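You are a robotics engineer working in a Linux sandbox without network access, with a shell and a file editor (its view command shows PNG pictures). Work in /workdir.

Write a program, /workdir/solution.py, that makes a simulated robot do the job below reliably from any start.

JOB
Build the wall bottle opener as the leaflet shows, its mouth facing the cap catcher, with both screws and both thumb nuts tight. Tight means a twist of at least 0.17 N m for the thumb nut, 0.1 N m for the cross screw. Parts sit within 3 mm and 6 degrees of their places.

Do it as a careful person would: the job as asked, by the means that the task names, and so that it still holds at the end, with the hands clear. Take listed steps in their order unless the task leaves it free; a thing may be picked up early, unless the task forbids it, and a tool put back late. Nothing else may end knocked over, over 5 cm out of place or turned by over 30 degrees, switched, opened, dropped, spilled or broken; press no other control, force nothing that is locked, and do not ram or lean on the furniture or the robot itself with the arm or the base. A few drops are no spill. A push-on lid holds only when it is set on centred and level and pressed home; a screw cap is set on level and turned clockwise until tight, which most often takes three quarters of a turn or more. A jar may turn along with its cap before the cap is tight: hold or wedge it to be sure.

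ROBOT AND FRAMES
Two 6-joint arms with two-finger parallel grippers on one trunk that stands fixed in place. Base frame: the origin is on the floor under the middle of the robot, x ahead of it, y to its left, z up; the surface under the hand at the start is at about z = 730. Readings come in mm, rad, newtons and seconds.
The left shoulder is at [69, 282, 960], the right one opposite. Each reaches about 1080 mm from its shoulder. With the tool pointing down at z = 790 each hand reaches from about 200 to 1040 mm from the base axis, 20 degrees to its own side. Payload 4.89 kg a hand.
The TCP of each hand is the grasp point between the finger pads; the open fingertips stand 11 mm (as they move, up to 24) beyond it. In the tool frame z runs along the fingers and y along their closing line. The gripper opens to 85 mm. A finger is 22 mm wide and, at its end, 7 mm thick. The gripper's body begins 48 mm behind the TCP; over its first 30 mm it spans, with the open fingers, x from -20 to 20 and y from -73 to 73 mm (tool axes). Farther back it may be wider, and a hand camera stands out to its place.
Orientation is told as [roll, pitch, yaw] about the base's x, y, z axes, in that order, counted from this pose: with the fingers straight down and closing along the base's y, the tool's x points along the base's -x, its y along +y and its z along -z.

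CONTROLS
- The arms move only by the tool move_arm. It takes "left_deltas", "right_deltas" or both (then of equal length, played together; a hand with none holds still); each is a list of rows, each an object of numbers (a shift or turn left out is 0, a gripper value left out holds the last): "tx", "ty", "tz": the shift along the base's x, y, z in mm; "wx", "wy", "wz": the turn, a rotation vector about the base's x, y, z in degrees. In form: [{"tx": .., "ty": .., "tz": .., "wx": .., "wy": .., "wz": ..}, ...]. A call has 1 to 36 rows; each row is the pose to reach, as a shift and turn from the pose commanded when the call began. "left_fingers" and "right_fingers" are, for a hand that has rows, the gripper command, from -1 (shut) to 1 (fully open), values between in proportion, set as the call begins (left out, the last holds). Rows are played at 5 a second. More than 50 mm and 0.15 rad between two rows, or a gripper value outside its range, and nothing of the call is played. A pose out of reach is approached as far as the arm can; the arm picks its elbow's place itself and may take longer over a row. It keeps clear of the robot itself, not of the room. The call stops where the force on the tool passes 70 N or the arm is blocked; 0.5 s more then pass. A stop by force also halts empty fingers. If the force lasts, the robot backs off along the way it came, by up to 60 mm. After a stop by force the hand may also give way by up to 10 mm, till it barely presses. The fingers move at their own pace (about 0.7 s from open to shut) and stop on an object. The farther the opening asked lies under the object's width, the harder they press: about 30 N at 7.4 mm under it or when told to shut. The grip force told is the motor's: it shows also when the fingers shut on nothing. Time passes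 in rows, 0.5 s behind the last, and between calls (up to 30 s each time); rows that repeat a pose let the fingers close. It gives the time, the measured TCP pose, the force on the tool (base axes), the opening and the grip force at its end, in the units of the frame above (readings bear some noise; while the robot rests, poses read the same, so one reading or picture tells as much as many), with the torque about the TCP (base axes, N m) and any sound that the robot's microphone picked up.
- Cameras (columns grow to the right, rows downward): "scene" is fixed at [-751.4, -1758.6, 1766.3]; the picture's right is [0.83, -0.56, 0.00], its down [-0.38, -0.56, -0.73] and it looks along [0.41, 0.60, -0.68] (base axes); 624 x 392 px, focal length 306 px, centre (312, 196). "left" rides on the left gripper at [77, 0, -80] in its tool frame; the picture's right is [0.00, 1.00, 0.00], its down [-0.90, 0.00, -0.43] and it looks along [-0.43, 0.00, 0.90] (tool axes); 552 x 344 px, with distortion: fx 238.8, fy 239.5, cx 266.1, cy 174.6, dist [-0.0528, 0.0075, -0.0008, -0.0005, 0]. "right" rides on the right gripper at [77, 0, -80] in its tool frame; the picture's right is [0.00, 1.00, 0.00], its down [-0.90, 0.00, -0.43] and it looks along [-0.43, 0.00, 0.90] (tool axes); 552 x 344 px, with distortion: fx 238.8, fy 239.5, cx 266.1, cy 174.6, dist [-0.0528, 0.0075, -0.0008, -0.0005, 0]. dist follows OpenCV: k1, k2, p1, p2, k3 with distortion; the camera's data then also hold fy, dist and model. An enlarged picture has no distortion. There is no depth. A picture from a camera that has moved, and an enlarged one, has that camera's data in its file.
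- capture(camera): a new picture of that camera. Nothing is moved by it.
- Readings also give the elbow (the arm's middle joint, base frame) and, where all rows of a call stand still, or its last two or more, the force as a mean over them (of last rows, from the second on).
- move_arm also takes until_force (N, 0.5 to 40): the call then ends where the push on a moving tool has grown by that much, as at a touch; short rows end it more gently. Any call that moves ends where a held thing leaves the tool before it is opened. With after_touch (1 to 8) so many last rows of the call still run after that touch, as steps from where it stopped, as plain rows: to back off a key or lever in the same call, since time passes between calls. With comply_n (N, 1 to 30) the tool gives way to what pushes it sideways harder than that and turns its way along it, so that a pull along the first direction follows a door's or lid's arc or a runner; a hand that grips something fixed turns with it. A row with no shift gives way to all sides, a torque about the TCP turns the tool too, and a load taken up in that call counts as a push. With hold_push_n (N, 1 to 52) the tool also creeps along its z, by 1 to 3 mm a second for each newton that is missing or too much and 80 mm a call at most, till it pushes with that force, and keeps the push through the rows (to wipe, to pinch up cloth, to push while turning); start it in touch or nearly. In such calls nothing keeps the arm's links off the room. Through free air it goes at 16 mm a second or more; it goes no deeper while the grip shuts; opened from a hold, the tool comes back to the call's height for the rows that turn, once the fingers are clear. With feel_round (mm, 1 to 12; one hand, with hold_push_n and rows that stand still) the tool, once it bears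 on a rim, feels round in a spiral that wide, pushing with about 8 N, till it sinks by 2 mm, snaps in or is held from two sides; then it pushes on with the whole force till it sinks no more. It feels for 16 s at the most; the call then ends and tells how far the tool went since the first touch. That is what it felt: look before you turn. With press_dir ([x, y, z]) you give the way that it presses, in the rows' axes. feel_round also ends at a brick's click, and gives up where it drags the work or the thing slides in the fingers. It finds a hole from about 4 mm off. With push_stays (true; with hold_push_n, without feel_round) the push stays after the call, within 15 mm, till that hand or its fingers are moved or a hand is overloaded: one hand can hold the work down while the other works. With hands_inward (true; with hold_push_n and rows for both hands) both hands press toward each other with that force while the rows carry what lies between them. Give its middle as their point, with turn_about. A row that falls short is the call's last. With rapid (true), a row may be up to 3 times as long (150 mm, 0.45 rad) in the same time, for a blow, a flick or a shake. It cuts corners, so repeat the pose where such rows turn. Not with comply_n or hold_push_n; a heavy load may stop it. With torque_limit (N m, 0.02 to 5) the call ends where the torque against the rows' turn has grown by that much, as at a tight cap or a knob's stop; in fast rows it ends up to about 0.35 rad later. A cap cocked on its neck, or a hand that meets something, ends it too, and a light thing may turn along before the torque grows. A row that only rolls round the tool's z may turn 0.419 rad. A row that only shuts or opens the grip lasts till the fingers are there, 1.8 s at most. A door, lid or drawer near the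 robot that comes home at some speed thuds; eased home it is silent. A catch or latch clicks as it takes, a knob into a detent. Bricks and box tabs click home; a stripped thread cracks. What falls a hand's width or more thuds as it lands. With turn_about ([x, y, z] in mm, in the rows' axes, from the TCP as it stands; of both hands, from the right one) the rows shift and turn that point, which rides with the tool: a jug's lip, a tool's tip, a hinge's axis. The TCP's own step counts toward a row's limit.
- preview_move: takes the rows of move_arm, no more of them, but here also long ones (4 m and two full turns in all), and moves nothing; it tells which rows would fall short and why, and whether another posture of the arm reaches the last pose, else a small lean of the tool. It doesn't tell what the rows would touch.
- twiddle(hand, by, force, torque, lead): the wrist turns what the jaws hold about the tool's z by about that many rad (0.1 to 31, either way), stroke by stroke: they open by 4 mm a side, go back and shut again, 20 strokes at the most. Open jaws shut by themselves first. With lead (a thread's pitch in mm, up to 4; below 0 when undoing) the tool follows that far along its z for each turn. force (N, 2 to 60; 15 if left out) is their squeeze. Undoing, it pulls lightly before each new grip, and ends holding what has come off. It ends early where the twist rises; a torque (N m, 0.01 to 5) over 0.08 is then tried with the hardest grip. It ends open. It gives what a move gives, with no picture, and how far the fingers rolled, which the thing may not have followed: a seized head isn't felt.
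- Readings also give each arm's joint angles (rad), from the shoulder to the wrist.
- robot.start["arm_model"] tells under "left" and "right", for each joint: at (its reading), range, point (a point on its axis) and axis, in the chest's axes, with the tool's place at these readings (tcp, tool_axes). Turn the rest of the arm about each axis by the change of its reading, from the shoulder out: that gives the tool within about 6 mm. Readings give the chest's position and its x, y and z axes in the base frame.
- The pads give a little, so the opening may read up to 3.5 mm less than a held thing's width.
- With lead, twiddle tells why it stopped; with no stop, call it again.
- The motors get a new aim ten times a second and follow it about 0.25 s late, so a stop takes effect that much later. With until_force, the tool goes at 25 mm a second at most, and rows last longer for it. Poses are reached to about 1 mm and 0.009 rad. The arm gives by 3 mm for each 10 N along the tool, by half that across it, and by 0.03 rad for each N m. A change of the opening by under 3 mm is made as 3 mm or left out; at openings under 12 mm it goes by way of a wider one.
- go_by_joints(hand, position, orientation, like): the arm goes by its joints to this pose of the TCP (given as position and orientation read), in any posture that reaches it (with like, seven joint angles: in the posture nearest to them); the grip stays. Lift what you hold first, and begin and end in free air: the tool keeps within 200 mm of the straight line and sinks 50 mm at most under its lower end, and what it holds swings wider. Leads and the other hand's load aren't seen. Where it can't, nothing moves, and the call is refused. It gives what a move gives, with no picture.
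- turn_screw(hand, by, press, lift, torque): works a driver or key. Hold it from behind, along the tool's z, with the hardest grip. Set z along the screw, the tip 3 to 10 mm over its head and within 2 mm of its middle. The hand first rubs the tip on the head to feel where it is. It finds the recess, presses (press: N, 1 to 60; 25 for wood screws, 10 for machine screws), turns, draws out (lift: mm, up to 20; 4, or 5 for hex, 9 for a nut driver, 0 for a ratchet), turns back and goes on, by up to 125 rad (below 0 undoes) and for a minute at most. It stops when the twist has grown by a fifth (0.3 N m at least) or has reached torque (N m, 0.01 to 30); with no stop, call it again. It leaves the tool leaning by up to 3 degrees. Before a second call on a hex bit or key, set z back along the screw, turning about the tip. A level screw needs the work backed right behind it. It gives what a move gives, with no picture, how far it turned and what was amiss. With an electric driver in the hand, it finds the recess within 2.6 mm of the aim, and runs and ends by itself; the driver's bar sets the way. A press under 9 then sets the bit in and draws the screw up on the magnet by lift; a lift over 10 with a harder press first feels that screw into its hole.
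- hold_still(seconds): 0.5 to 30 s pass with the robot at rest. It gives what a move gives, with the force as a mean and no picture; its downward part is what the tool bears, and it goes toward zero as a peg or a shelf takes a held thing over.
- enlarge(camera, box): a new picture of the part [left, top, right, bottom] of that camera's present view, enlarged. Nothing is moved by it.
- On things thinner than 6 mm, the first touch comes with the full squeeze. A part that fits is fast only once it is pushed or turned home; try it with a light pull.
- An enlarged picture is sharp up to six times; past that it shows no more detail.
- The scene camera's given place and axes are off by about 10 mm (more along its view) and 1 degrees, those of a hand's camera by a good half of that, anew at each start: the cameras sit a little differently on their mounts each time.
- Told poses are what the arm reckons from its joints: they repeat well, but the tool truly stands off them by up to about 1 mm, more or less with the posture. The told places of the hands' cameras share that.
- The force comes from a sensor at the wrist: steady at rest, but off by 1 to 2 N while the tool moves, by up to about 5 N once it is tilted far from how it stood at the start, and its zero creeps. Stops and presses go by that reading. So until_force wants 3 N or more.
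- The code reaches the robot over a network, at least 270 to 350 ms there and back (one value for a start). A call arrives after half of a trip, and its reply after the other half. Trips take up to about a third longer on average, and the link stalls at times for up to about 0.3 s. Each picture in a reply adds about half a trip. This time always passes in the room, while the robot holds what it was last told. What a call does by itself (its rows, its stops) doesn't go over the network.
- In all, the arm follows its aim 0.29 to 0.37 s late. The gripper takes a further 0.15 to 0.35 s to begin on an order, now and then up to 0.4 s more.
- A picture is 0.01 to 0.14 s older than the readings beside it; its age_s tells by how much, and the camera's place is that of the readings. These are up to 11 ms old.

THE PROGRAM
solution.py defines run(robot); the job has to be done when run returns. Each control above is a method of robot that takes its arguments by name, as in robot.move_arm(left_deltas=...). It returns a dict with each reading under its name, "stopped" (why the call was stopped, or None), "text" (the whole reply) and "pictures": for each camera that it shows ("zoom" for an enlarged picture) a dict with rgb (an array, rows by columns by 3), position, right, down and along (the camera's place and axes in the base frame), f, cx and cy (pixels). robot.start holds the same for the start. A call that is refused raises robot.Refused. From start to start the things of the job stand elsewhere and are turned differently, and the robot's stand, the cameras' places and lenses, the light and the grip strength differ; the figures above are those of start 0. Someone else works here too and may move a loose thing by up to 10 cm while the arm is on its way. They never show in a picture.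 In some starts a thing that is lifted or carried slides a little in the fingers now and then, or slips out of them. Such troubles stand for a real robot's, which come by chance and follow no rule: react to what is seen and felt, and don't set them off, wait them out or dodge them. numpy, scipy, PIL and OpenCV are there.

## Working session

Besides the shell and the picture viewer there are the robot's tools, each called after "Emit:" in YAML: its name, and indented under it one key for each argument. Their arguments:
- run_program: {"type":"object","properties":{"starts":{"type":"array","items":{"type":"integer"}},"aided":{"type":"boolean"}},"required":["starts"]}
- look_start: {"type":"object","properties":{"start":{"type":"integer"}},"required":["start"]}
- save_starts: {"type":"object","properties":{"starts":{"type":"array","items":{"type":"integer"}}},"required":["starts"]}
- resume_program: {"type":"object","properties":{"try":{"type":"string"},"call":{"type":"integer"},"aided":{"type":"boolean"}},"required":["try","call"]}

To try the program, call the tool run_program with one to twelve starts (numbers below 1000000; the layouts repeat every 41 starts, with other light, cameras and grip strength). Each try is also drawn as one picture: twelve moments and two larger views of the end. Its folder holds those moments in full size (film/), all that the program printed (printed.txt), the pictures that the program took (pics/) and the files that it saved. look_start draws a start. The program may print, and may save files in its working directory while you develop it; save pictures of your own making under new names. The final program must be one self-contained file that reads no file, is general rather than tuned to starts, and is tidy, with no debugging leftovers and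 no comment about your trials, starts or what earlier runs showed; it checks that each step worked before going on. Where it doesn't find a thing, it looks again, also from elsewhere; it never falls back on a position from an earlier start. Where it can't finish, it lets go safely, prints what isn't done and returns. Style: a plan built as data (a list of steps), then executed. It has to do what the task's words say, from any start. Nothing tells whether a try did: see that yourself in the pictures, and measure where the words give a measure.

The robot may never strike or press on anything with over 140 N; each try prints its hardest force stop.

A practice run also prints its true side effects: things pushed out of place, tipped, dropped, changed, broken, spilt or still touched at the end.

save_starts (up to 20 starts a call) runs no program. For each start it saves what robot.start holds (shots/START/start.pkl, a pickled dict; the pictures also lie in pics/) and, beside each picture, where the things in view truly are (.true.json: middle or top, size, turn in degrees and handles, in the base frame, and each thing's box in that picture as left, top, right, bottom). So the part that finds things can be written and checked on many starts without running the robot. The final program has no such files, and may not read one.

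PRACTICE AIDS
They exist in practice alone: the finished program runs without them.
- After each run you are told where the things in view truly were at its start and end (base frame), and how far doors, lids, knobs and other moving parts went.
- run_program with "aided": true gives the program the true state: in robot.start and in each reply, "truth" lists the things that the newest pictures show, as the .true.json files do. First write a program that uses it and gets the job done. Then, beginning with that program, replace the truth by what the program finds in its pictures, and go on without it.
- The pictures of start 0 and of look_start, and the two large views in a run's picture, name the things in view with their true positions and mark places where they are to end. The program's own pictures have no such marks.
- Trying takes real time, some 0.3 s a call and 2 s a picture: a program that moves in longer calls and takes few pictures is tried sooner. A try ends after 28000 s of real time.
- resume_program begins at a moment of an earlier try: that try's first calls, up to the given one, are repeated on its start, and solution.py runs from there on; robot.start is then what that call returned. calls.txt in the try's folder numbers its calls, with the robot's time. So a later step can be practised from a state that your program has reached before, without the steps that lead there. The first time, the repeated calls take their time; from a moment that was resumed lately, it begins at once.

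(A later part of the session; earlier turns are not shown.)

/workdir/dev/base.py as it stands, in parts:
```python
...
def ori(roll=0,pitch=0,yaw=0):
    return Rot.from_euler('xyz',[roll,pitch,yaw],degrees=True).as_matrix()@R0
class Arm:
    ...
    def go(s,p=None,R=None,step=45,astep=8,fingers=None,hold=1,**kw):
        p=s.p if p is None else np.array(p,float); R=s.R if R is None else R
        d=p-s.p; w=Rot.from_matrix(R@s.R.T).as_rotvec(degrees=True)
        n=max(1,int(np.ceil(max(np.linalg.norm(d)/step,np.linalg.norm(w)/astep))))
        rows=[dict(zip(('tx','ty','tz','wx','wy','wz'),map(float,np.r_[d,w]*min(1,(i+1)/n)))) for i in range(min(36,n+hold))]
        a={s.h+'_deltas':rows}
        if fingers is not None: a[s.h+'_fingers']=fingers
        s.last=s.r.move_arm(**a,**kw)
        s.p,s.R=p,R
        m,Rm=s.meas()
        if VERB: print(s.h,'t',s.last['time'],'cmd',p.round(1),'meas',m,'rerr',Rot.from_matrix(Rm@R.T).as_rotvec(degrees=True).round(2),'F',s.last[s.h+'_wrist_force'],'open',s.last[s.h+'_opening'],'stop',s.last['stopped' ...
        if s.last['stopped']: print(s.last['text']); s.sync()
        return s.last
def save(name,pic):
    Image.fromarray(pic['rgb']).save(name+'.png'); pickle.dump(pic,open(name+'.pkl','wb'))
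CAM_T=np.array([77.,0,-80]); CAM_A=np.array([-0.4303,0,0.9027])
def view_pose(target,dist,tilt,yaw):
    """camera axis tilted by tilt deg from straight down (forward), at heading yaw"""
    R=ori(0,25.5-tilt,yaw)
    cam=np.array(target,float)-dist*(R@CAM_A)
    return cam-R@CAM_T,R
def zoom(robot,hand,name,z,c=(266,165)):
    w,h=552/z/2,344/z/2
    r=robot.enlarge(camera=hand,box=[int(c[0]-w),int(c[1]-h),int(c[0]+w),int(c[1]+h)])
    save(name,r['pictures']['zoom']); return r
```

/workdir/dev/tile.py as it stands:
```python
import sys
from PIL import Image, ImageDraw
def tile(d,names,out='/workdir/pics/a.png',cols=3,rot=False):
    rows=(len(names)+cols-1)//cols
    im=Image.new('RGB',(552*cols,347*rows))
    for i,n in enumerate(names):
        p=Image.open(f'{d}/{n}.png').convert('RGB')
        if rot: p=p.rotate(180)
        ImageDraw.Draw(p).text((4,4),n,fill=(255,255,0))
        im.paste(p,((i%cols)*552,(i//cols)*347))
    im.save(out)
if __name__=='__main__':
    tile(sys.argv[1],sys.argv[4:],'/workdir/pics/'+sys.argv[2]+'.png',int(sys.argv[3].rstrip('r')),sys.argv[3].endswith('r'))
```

View /workdir/pics/a.png

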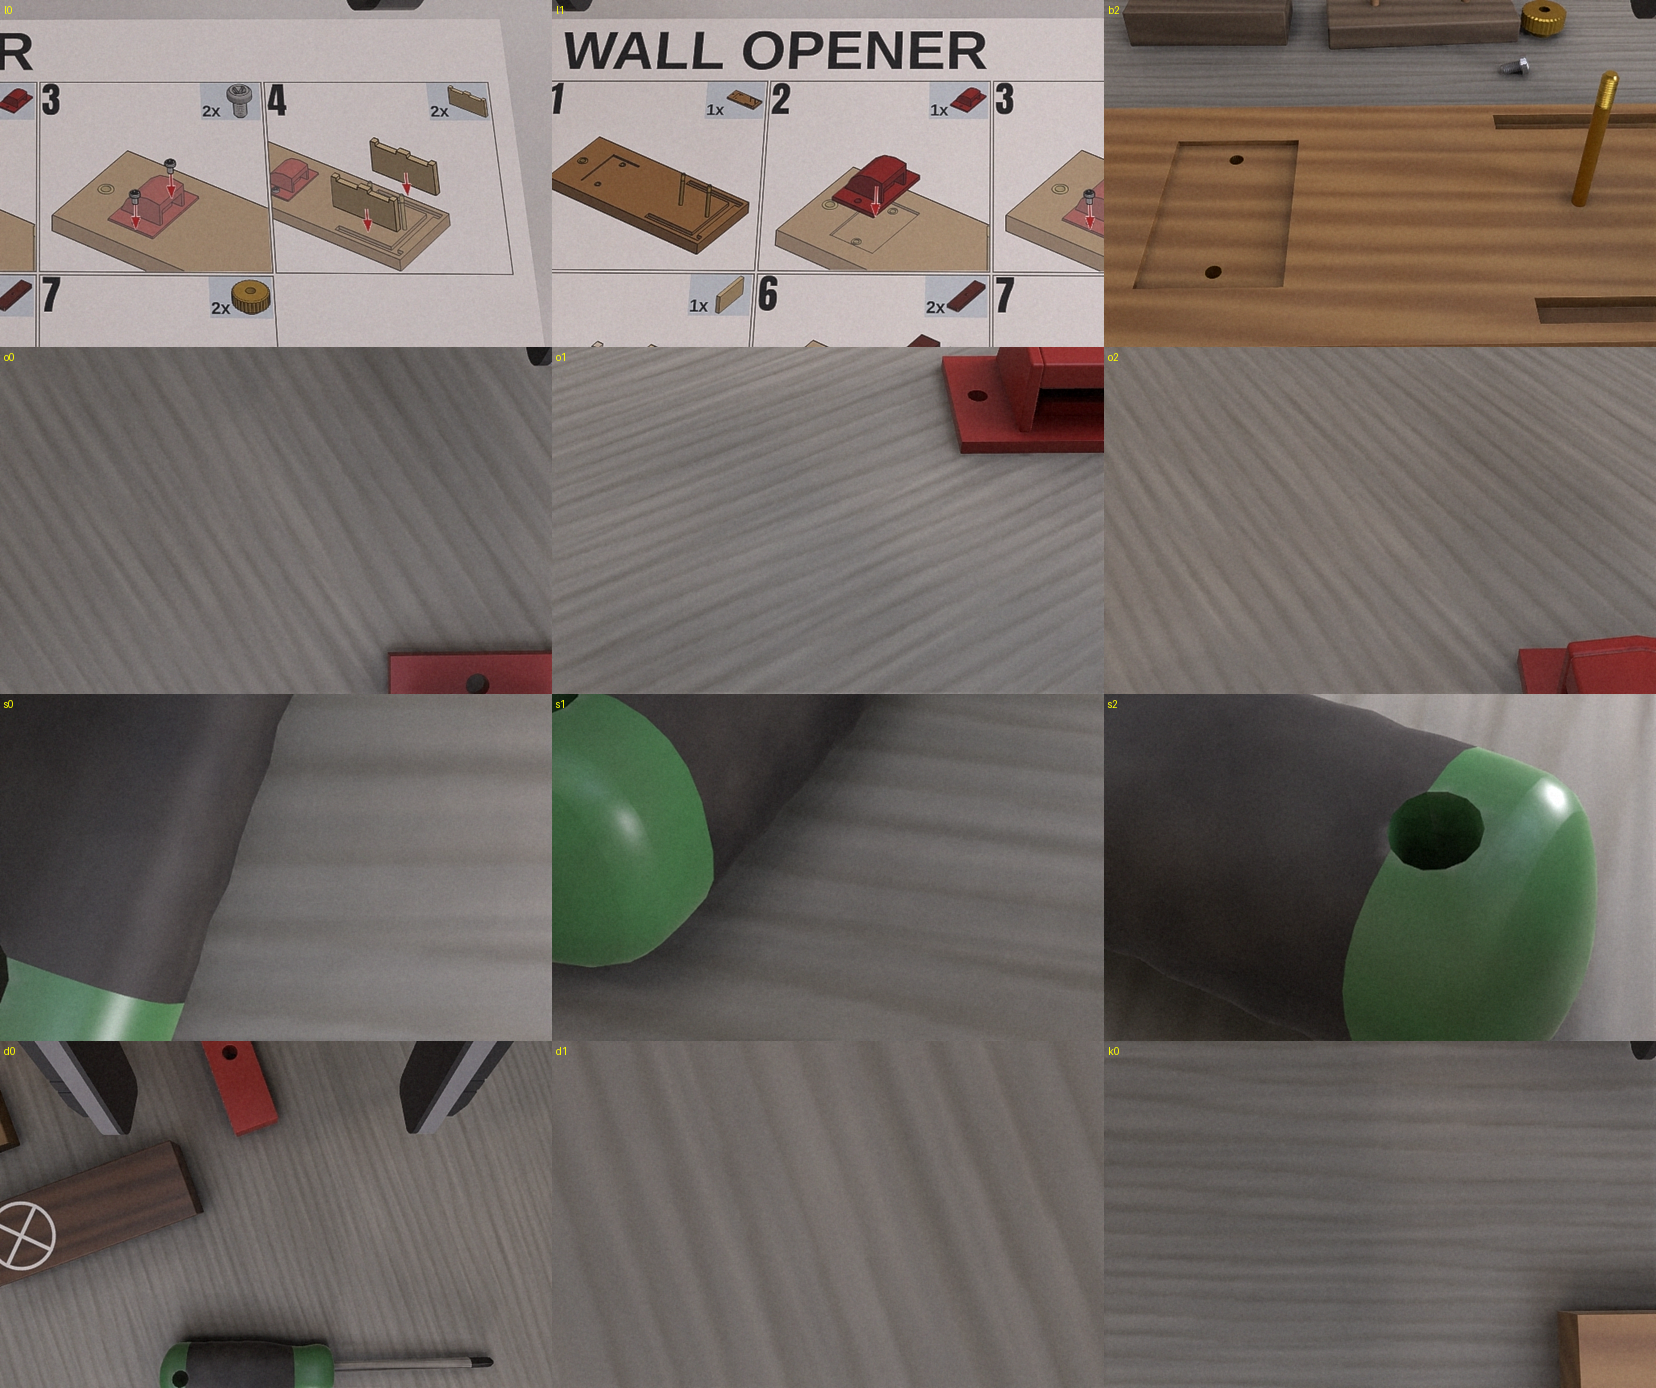

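View /workdir/pics/b.png

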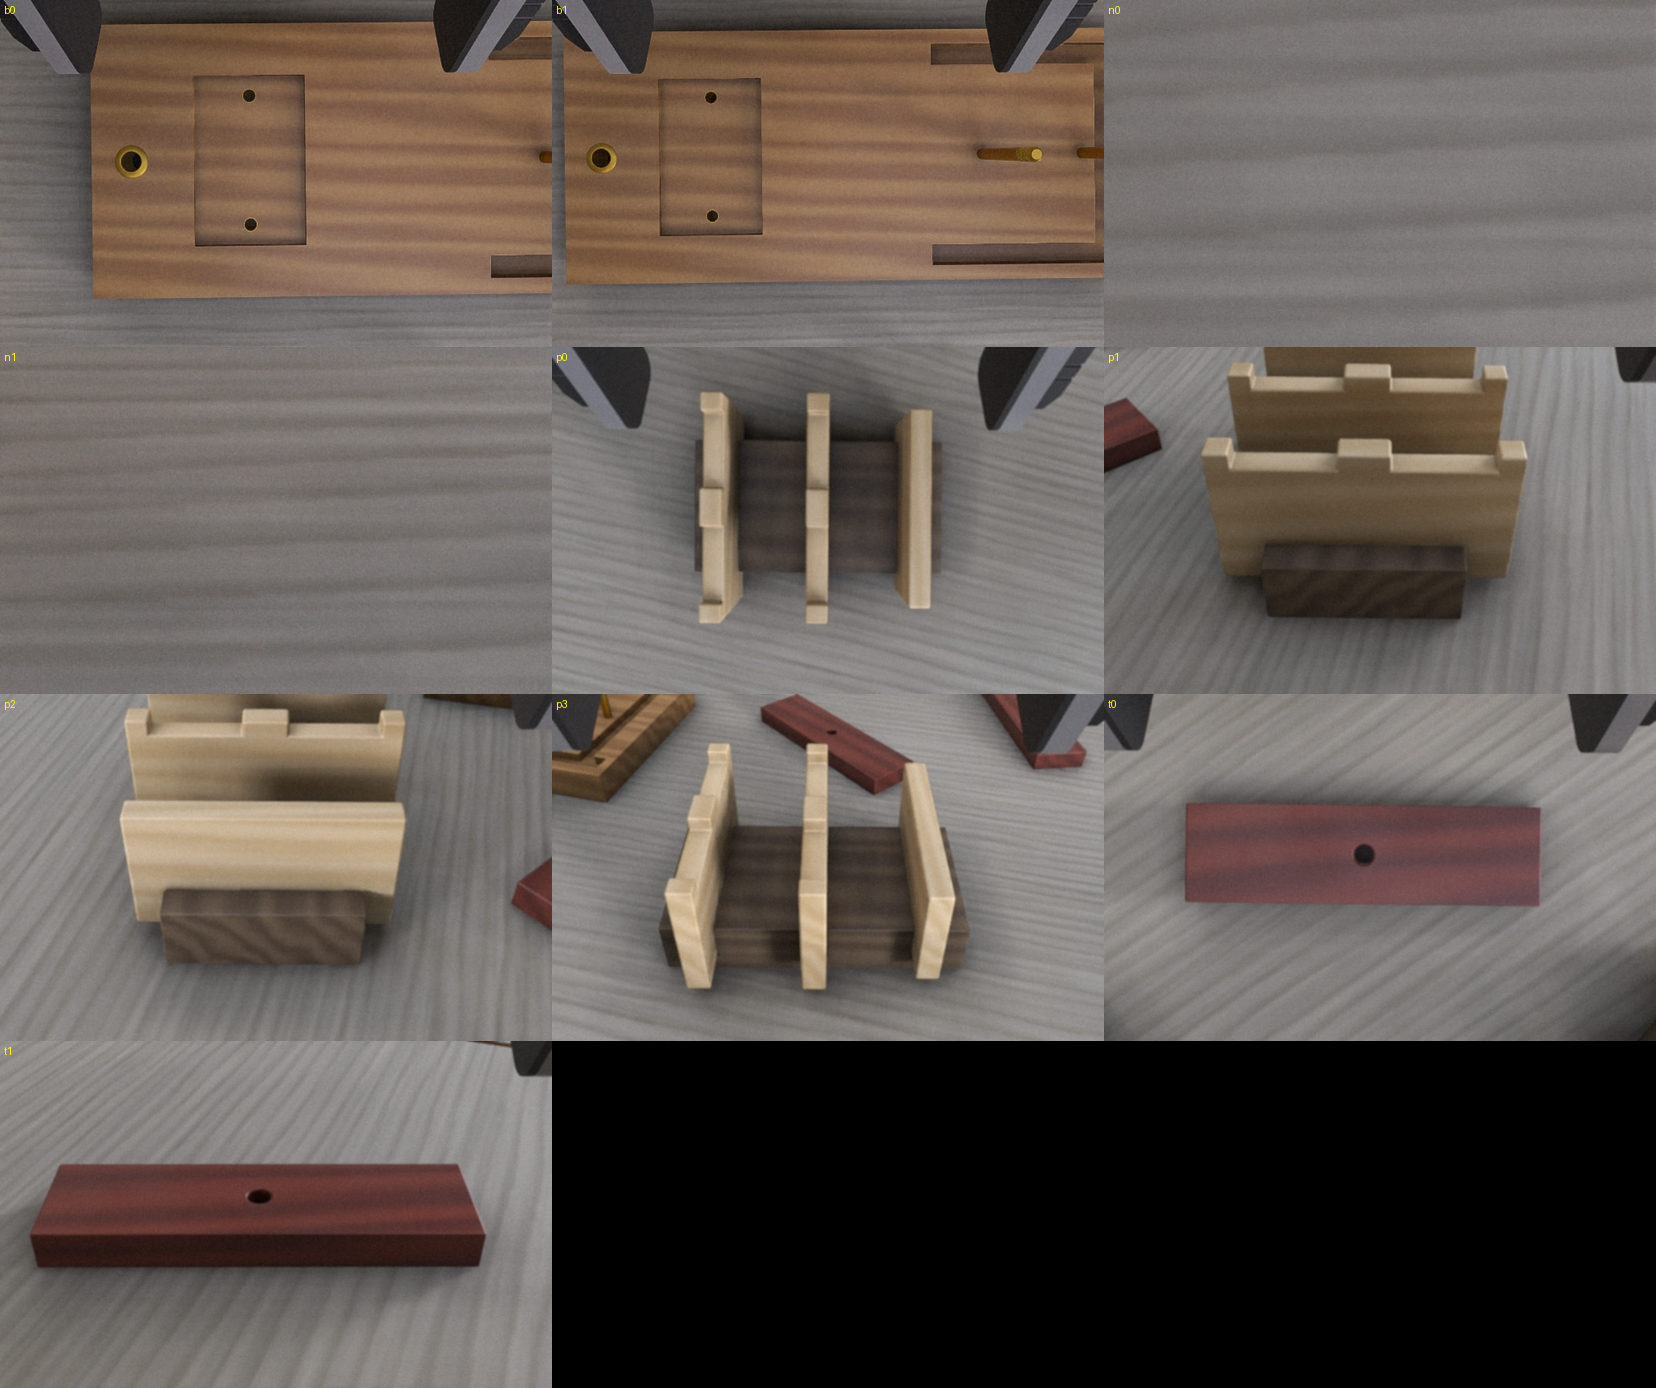

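```bash
cd /workdir; python - <<'E'
import pickle,sys
sys.path.insert(0,'dev')
from base import *
d='runs/006_start0/'
for n,a in [('b0',([744,135,750],220,0,0)),('b1',([744,-20,750],240,0,0)),('b2',([744,-20,780],260,50,0)),('o0',([544,289,745],200,0,55)),('s0',([758,319,734],150,0,0)),('p0',([627,-227,780],220,0,15))]:
    p=pickle.load(open(d+n+'.pkl','rb')); P,R=view_pose(*a); print(n,p['position'],(P+R@CAM_T).round(1),P.round(1))
E
cat runs/006_start0/calls.txt | head -24 | tr '\n' ';'
```

```text
b0 [742.8 135.3 969.6] [744.1 135.  970. ] [779.1 135.  864.6]
b1 [741.   87.  989.5] [744.1 -20.  990. ] [779.1 -20.  884.6]
b2 [542.   87.6 946.6] [544.9 -20.  947.2] [648.1 -20.  906.3]
o0 [541.  395.7 944.1] [544. 289. 945.] [564.1 317.8 839.6]
s0 [754.2 426.1 883. ] [758. 319. 884.] [793.1 319.  778.6]
p0 [ 627.2 -227.1 1000.4] [ 627.1 -227.  1000. ] [ 660.9 -217.9  894.6]
1 1.9 s move_arm;2 4.5 s move_arm;3 4.9 s enlarge;4 5.5 s enlarge;5 8.5 s move_arm;6 9.9 s move_arm;7 11.9 s move_arm;8 14.0 s move_arm;9 14.3 s enlarge;10 16.3 s move_arm;11 17.7 s move_arm;12 19.8 s move_arm;13 20.2 s enlarge;14 22.2 s move_arm;15 25.0 s move_arm;16 26.8 s move_arm;17 27.3 s enlarge;18 29.2 s move_arm;19 32.4 s move_arm;20 34.6 s move_arm;21 35.1 s enlarge;22 37.3 s move_arm;23 41.2 s move_arm;24 43.3 s move_arm;
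```

```bash
cd /workdir; cat > dev/kin.py <<'E'
import pickle,numpy as np
from scipy.spatial.transform import Rotation as Rot
np.set_printoptions(precision=3,suppress=True,linewidth=200)
for s in (0,1,7):
  d=pickle.load(open(f'/workdir/shots/{s}/start.pkl','rb'))
  for h in ('left','right'):
    m=d['arm_model'][h]; P=np.array(m['point']); A=np.array(m['axis']); q=np.array(m['at']); T=np.array(m['tcp']); R=np.array(m['tool_axes']).T
    # go to zero
    for i in range(6,-1,-1):
        if i==2: continue
        r=Rot.from_rotvec(-q[i]*A[i]/np.linalg.norm(A[i])).as_matrix()
        P[i+1:]=(P[i+1:]-P[i])@r.T+P[i]; A[i+1:]=A[i+1:]@r.T; T=r@(T-P[i])+P[i]; R=r@R
    if s==0: print(h,P,A,R,sep='\n')
    print(T)
E
python dev/kin.py
sed -i 's/^        p=s.p if p is None/        p=s.p if p is None/; s/^        d=p-s.p; w=Rot.from_matrix(R@s.R.T)/        s.sync(); d=p-s.p; w=Rot.from_matrix(R@s.R.T)/' dev/base.py
cat dev/base.py > solution.py; cat >> solution.py <<'E'
def run(robot):
    global VERB
    L=Arm(robot,'left'); Rr=Arm(robot,'right')
    Rr.go([600,-400,1050])
    def v(A,name,t,d,tilt,yaw,z):
        p,R=view_pose(t,d,tilt,yaw)
        A.go([A.p[0],A.p[1],max(A.p[2],900)]); A.go([p[0],p[1],max(p[2],900)],R); A.go(p,R,hold=3); zoom(robot,A.h,name,z)
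    v(L,'o0',[544,289,745],200,0,55,3)
    v(L,'o1',[544,289,745],230,55,-35,3.5)
    v(L,'o2',[544,289,745],230,55,55,3.5)
    v(L,'o3',[544,289,745],230,55,145,3.5)
    v(L,'s0',[758,319,734],150,0,0,6)
    v(L,'s1',[758,319,734],170,50,10,6)
    v(L,'s2',[758,319,734],170,50,-80,6)
    v(L,'d0',[827,419,745],220,0,70,1.6)
    v(L,'d1',[910,388,740],170,10,70,6)
    v(L,'n0',[616,22,740],170,0,0,6)
    v(L,'n1',[616,22,740],190,55,0,6)
    v(L,'k0',[913,180,750],190,40,0,3)
    L.go([700,300,900],ori())
    VERB=True
    for dx in (0.2,0.2,0.2,0.5,0.5,1,-0.2,-0.2,-0.2,-0.5,-0.5,-1,5,-5):
        r=robot.move_arm(left_deltas=[{'tx':dx,'ty':dx}]); print(dx,r['time'],r['left_position'],r['left_orientation'],r['left_wrist_force'])
    r=robot.hold_still(seconds=1); print(r['text'])
    print(robot.preview_move(left_deltas=[{'tx':300,'ty':-300}])['text'])
    r=robot.move_arm(left_deltas=[{'tx':0}],left_fingers=-1);  print(r['time'],r['left_opening'],r['left_gripper_force'])
    r=robot.capture(camera='left'); save('f0',r['pictures']['left']); print(r.keys())
    zoom(robot,'left','f1',3,(266,230))
    for f in (-0.9,-0.8,-0.7,-0.5,0,0.5,1):
        r=robot.move_arm(left_deltas=[{'tx':0}],left_fingers=f);  print(f,r['time'],r['left_opening'],r['left_gripper_force'])
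    for f in (1,-0.7,-1):
        robot.move_arm(left_deltas=[{'tx':0}],left_fingers=f)
        if f==1:
            L.go([650,60,950],ori(0,0,90)); Rr.go([650,-200,960],ori(0,-65,90))
        zoom(robot,'right',f'g{f}',1.8,(266,150))
    L.go([650,60,950],ori(0,0,0)); zoom(robot,'right','g2',1.8,(266,150)); zoom(robot,'right','g3',1,(276,172)); zoom(robot,'right','g4',5,(266,170))
E
```

```text
left
[[ 60.    420.      0.   ]
 [ 59.968 282.019   0.   ]
 [ 59.968 282.019   0.   ]
 [ 59.977 412.989 425.019]
 [ 59.993 413.009 817.041]
 [ 59.967 286.05  817.041]
 [159.965 186.05  817.088]]
[[ 0.  0. -1.]
 [ 0.  1.  0.]
 [ 0.  0.  0.]
 [ 0.  1. -0.]
 [-0. -1.  0.]
 [ 1. -0.  0.]
 [-0.  1.  0.]]
[[-1.  0.  0.]
 [-0.  0. -1.]
 [-0. -1. -0.]]
[159.96   44.05  817.114]
right
[[  60.    -420.       0.   ]
 [  59.991 -281.986    0.   ]
 [  59.991 -281.986    0.   ]
 [  59.996 -413.035  425.033]
 [  59.993 -413.057  817.056]
 [  59.942 -286.066  817.056]
 [ 159.968 -186.047  817.087]]
[[ 0.  0.  1.]
 [ 0.  1.  0.]
 [ 0.  0.  0.]
 [ 0.  1.  0.]
 [-0. -1. -0.]
 [-1.  0. -0.]
 [-0.  1. -0.]]
[[-1. -0. -0.]
 [-0.  0.  1.]
 [-0.  1. -0.]]
[159.924 -44.046 817.129]
[160.089  43.965 816.868]
[160.086 -43.946 816.917]
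[159.935  43.834 817.029]
[159.945 -43.98  816.986]
```

Emit:
run_program:
  starts: [0]
  aided: true

```text
start 0: the program ran to its end; ended at 155 s after 88 calls; force stops 0; side effects: none; picture: runs/007_start0/film.png
truly, at the start (base frame, mm): oak backboard middle [744.0, 70.0, 771.0], turned -90.0 degrees; notched catcher side middle [615.0, -180.0, 766.0], turned -75.0 degrees; notched catcher side middle [627.0, -227.0, 766.0], turned -75.0 degrees; catcher bottom middle [640.0, -273.0, 762.0], turned -75.0 degrees; front slat middle [779.0, -195.0, 736.0], turned -35.0 degrees; front slat middle [849.0, -324.0, 736.0], turned -69.0 degrees; cast opener middle [544.0, 289.0, 746.0], turned 145.0 degrees; thumb nut middle [907.0, -14.0, 737.0], turned 29.0 degrees; thumb nut middle [616.0, 22.0, 737.0], turned 97.0 degrees; cross screw middle [864.0, 9.0, 734.0], turned 88.0 degrees; cross screw middle [758.0, 319.0, 734.0], turned 104.0 degrees; panel rack middle [627.0, -227.0, 743.0], turned -75.0 degrees; cross screwdriver middle [827.0, 419.0, 745.0], turned -20.0 degrees; opener blank middle [718.0, 558.0, 741.0], turned 0.0 degrees; screw block middle [913.0, 180.0, 741.0], turned -90.0 degrees; backing square middle [663.0, 640.0, 736.0], turned -90.0 degrees
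truly, at the end (base frame, mm): oak backboard middle [744.0, 70.0, 771.0], turned -90.0 degrees; notched catcher side middle [615.0, -180.0, 766.0], turned -75.0 degrees; notched catcher side middle [627.0, -227.0, 766.0], turned -75.0 degrees; catcher bottom middle [640.0, -273.0, 762.0], turned -75.0 degrees; front slat middle [779.0, -195.0, 736.0], turned -35.0 degrees; front slat middle [849.0, -324.0, 736.0], turned -69.0 degrees; cast opener middle [544.0, 289.0, 746.0], turned 145.0 degrees; thumb nut middle [907.0, -14.0, 737.0], turned 29.0 degrees; thumb nut middle [616.0, 22.0, 737.0], turned 97.0 degrees; cross screw middle [864.0, 9.0, 734.0], turned 88.0 degrees; cross screw middle [758.0, 319.0, 734.0], turned 104.0 degrees; panel rack middle [627.0, -227.0, 743.0], turned -75.0 degrees; nut board middle [916.0, 58.0, 743.0], turned -86.0 degrees; screw block middle [913.0, 180.0, 741.0], turned -90.0 degrees; wall opener leaflet middle [1072.0, 55.0, 863.0], turned -92.0 degrees; cross screwdriver middle [827.0, 419.0, 745.0], turned -20.0 degrees
6, -0.7, -0.5]
0.2 102.1 [700.8, 300.0, 899.9] [-0.002, -0.002, 0.0] [0.6, -0.2, 0.1]
0.2 103.4 [700.8, 300.0, 899.9] [-0.002, -0.002, 0.0] [0.4, -0.3, -0.4]
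0.5 104.7 [701.2, 300.9, 899.6] [-0.002, -0.002, 0.0] [0.4, -0.4, -0.2]
0.5 105.9 [701.1, 300.8, 899.6] [-0.002, -0.002, 0.0] [0.3, -0.4, -0.2]
1 107.2 [702.4, 302.7, 899.9] [-0.002, -0.002, 0.0] [0.3, -0.4, -0.4]
-0.2 108.5 [702.4, 302.7, 899.9] [-0.002, -0.002, 0.0] [0.4, -0.5, -0.8]
-0.2 109.8 [702.0, 301.9, 899.9] [-0.002, -0.002, 0.0] [0.2, -0.4, -0.4]
-0.2 111.1 [702.1, 302.0, 899.8] [-0.002, -0.002, 0.0] [0.1, -0.2, -0.8]
-0.5 112.4 [701.3, 301.3, 899.9] [-0.002, -0.002, 0.0] [0.1, -0.2, -0.8]
-0.5 113.6 [701.0, 300.4, 899.8] [-0.002, -0.002, 0.0] [0.2, -0.1, -0.5]
-1 114.9 [700.4, 299.4, 899.7] [-0.002, -0.002, 0.0] [0.1, -0.4, -0.4]
5 116.2 [704.9, 304.9, 899.6] [-0.002, -0.002, 0.0] [0.0, -0.8, 0.1]
-5 117.4 [700.1, 299.7, 899.9] [-0.002, -0.002, 0.0] [0.0, 0.6, 0.0]
time: 119.3
left_position: [700.0, 299.7, 899.8]
left_orientation: [-0.002, -0.002, 0.0]
left_wrist_force: [-0.1, 0.3, -0.1]
left_mean force: [0.0, 0.25, -0.02]
left_wrist_torque: [-0.02, -0.03, -0.01]
left_opening: 85.1
left_gripper_force: 0.0
left_joint angles: [-0.023, 0.482, 0.0, 1.611, 2.094, 1.569, -0.021]
left_elbow: [257.1, 417.1, 1337.0]
right_position: [599.6, -400.1, 1049.8]
right_orientation: [0.002, -0.002, 0.0]
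right_wrist_force: [-0.2, -0.1, 0.2]
right_mean force: [-0.39, -0.08, 0.11]
right_wrist_torque: [0.0, -0.02, 0.0]
right_opening: 85.1
right_gripper_force: 0.1
right_joint angles: [-0.215, 0.098, 0.0, 1.709, 1.806, 1.569, -0.215]
right_elbow: [102.1, -422.1, 1383.0]
chest position: [0.1, -0.1, 960.1]
chest axes: [[1.0, 0.0, 0.0], [0.0, 1.0, 0.0], [0.0, 0.0, 1.0]]
left hand would fall short: row 1 (row 1: joint 3 at its end (1 is at the shoulder); short by 131.0 mm and 0.0 rad; no clear posture reaches the last pose from here)
121.9 0.0 16.8
dict_keys(['stopped', 'text', 'taken', 'truth', 'pictures'])
-0.9 124.8 4.0 0.1
-0.8 126.3 8.0 0.1
-0.7 127.9 12.7 0.1
-0.5 129.5 20.7 0.2
0 131.3 42.8 0.0
0.5 132.9 64.0 0.1
1 134.6 84.7 0.0
left t 139.4 cmd [650.  60. 950.] meas [650.1  60.1 949.8] rerr [ 0.    0.4  -0.22] F [-0.1, 0.3, -0.3] open 84.7 stop None []
right t 143.5 cmd [ 650. -200.  960.] meas [ 650.  -199.8  960.2] rerr [-0.2   0.07 -0.46] F [-1.1, 0.9, -0.3] open 85.1 stop None []
left t 153.1 cmd [650.  60. 950.] meas [650.   60.2 949.9] rerr [-0.    0.23  0.34] F [-0.2, 0.6, -0.4] open 0.0 stop None []
```

```bash
cd /workdir; d=$(ls -d runs/* | tail -1); cat $d/printed.txt | cut -c1-220| head -70; python dev/tile.py $d a 3r o0 o1 o2 o3 s0 s1 s2 d0 d1 n0 n1 k0;  python dev/tile.py $d b 3r f0 f1 g1 g-0.7 g-1 g2 g3 g4
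```

```text
0.2 100.8 [699.9, 299.3, 899.6] [-0.002, -0.002, 0.0] [0.6, -0.7, -0.5]
0.2 102.1 [700.8, 300.0, 899.9] [-0.002, -0.002, 0.0] [0.6, -0.2, 0.1]
0.2 103.4 [700.8, 300.0, 899.9] [-0.002, -0.002, 0.0] [0.4, -0.3, -0.4]
0.5 104.7 [701.2, 300.9, 899.6] [-0.002, -0.002, 0.0] [0.4, -0.4, -0.2]
0.5 105.9 [701.1, 300.8, 899.6] [-0.002, -0.002, 0.0] [0.3, -0.4, -0.2]
1 107.2 [702.4, 302.7, 899.9] [-0.002, -0.002, 0.0] [0.3, -0.4, -0.4]
-0.2 108.5 [702.4, 302.7, 899.9] [-0.002, -0.002, 0.0] [0.4, -0.5, -0.8]
-0.2 109.8 [702.0, 301.9, 899.9] [-0.002, -0.002, 0.0] [0.2, -0.4, -0.4]
-0.2 111.1 [702.1, 302.0, 899.8] [-0.002, -0.002, 0.0] [0.1, -0.2, -0.8]
-0.5 112.4 [701.3, 301.3, 899.9] [-0.002, -0.002, 0.0] [0.1, -0.2, -0.8]
-0.5 113.6 [701.0, 300.4, 899.8] [-0.002, -0.002, 0.0] [0.2, -0.1, -0.5]
-1 114.9 [700.4, 299.4, 899.7] [-0.002, -0.002, 0.0] [0.1, -0.4, -0.4]
5 116.2 [704.9, 304.9, 899.6] [-0.002, -0.002, 0.0] [0.0, -0.8, 0.1]
-5 117.4 [700.1, 299.7, 899.9] [-0.002, -0.002, 0.0] [0.0, 0.6, 0.0]
time: 119.3
left_position: [700.0, 299.7, 899.8]
left_orientation: [-0.002, -0.002, 0.0]
left_wrist_force: [-0.1, 0.3, -0.1]
left_mean force: [0.0, 0.25, -0.02]
left_wrist_torque: [-0.02, -0.03, -0.01]
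left_opening: 85.1
left_gripper_force: 0.0
left_joint angles: [-0.023, 0.482, 0.0, 1.611, 2.094, 1.569, -0.021]
left_elbow: [257.1, 417.1, 1337.0]
right_position: [599.6, -400.1, 1049.8]
right_orientation: [0.002, -0.002, 0.0]
right_wrist_force: [-0.2, -0.1, 0.2]
right_mean force: [-0.39, -0.08, 0.11]
right_wrist_torque: [0.0, -0.02, 0.0]
right_opening: 85.1
right_gripper_force: 0.1
right_joint angles: [-0.215, 0.098, 0.0, 1.709, 1.806, 1.569, -0.215]
right_elbow: [102.1, -422.1, 1383.0]
chest position: [0.1, -0.1, 960.1]
chest axes: [[1.0, 0.0, 0.0], [0.0, 1.0, 0.0], [0.0, 0.0, 1.0]]
left hand would fall short: row 1 (row 1: joint 3 at its end (1 is at the shoulder); short by 131.0 mm and 0.0 rad; no clear posture reaches the last pose from here)
121.9 0.0 16.8
dict_keys(['stopped', 'text', 'taken', 'truth', 'pictures'])
-0.9 124.8 4.0 0.1
-0.8 126.3 8.0 0.1
-0.7 127.9 12.7 0.1
-0.5 129.5 20.7 0.2
0 131.3 42.8 0.0
0.5 132.9 64.0 0.1
1 134.6 84.7 0.0
left t 139.4 cmd [650.  60. 950.] meas [650.1  60.1 949.8] rerr [ 0.    0.4  -0.22] F [-0.1, 0.3, -0.3] open 84.7 stop None []
right t 143.5 cmd [ 650. -200.  960.] meas [ 650.  -199.8  960.2] rerr [-0.2   0.07 -0.46] F [-1.1, 0.9, -0.3] open 85.1 stop None []
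left t 153.1 cmd [650.  60. 950.] meas [650.   60.2 949.9] rerr [-0.    0.23  0.34] F [-0.2, 0.6, -0.4] open 0.0 stop None []
```

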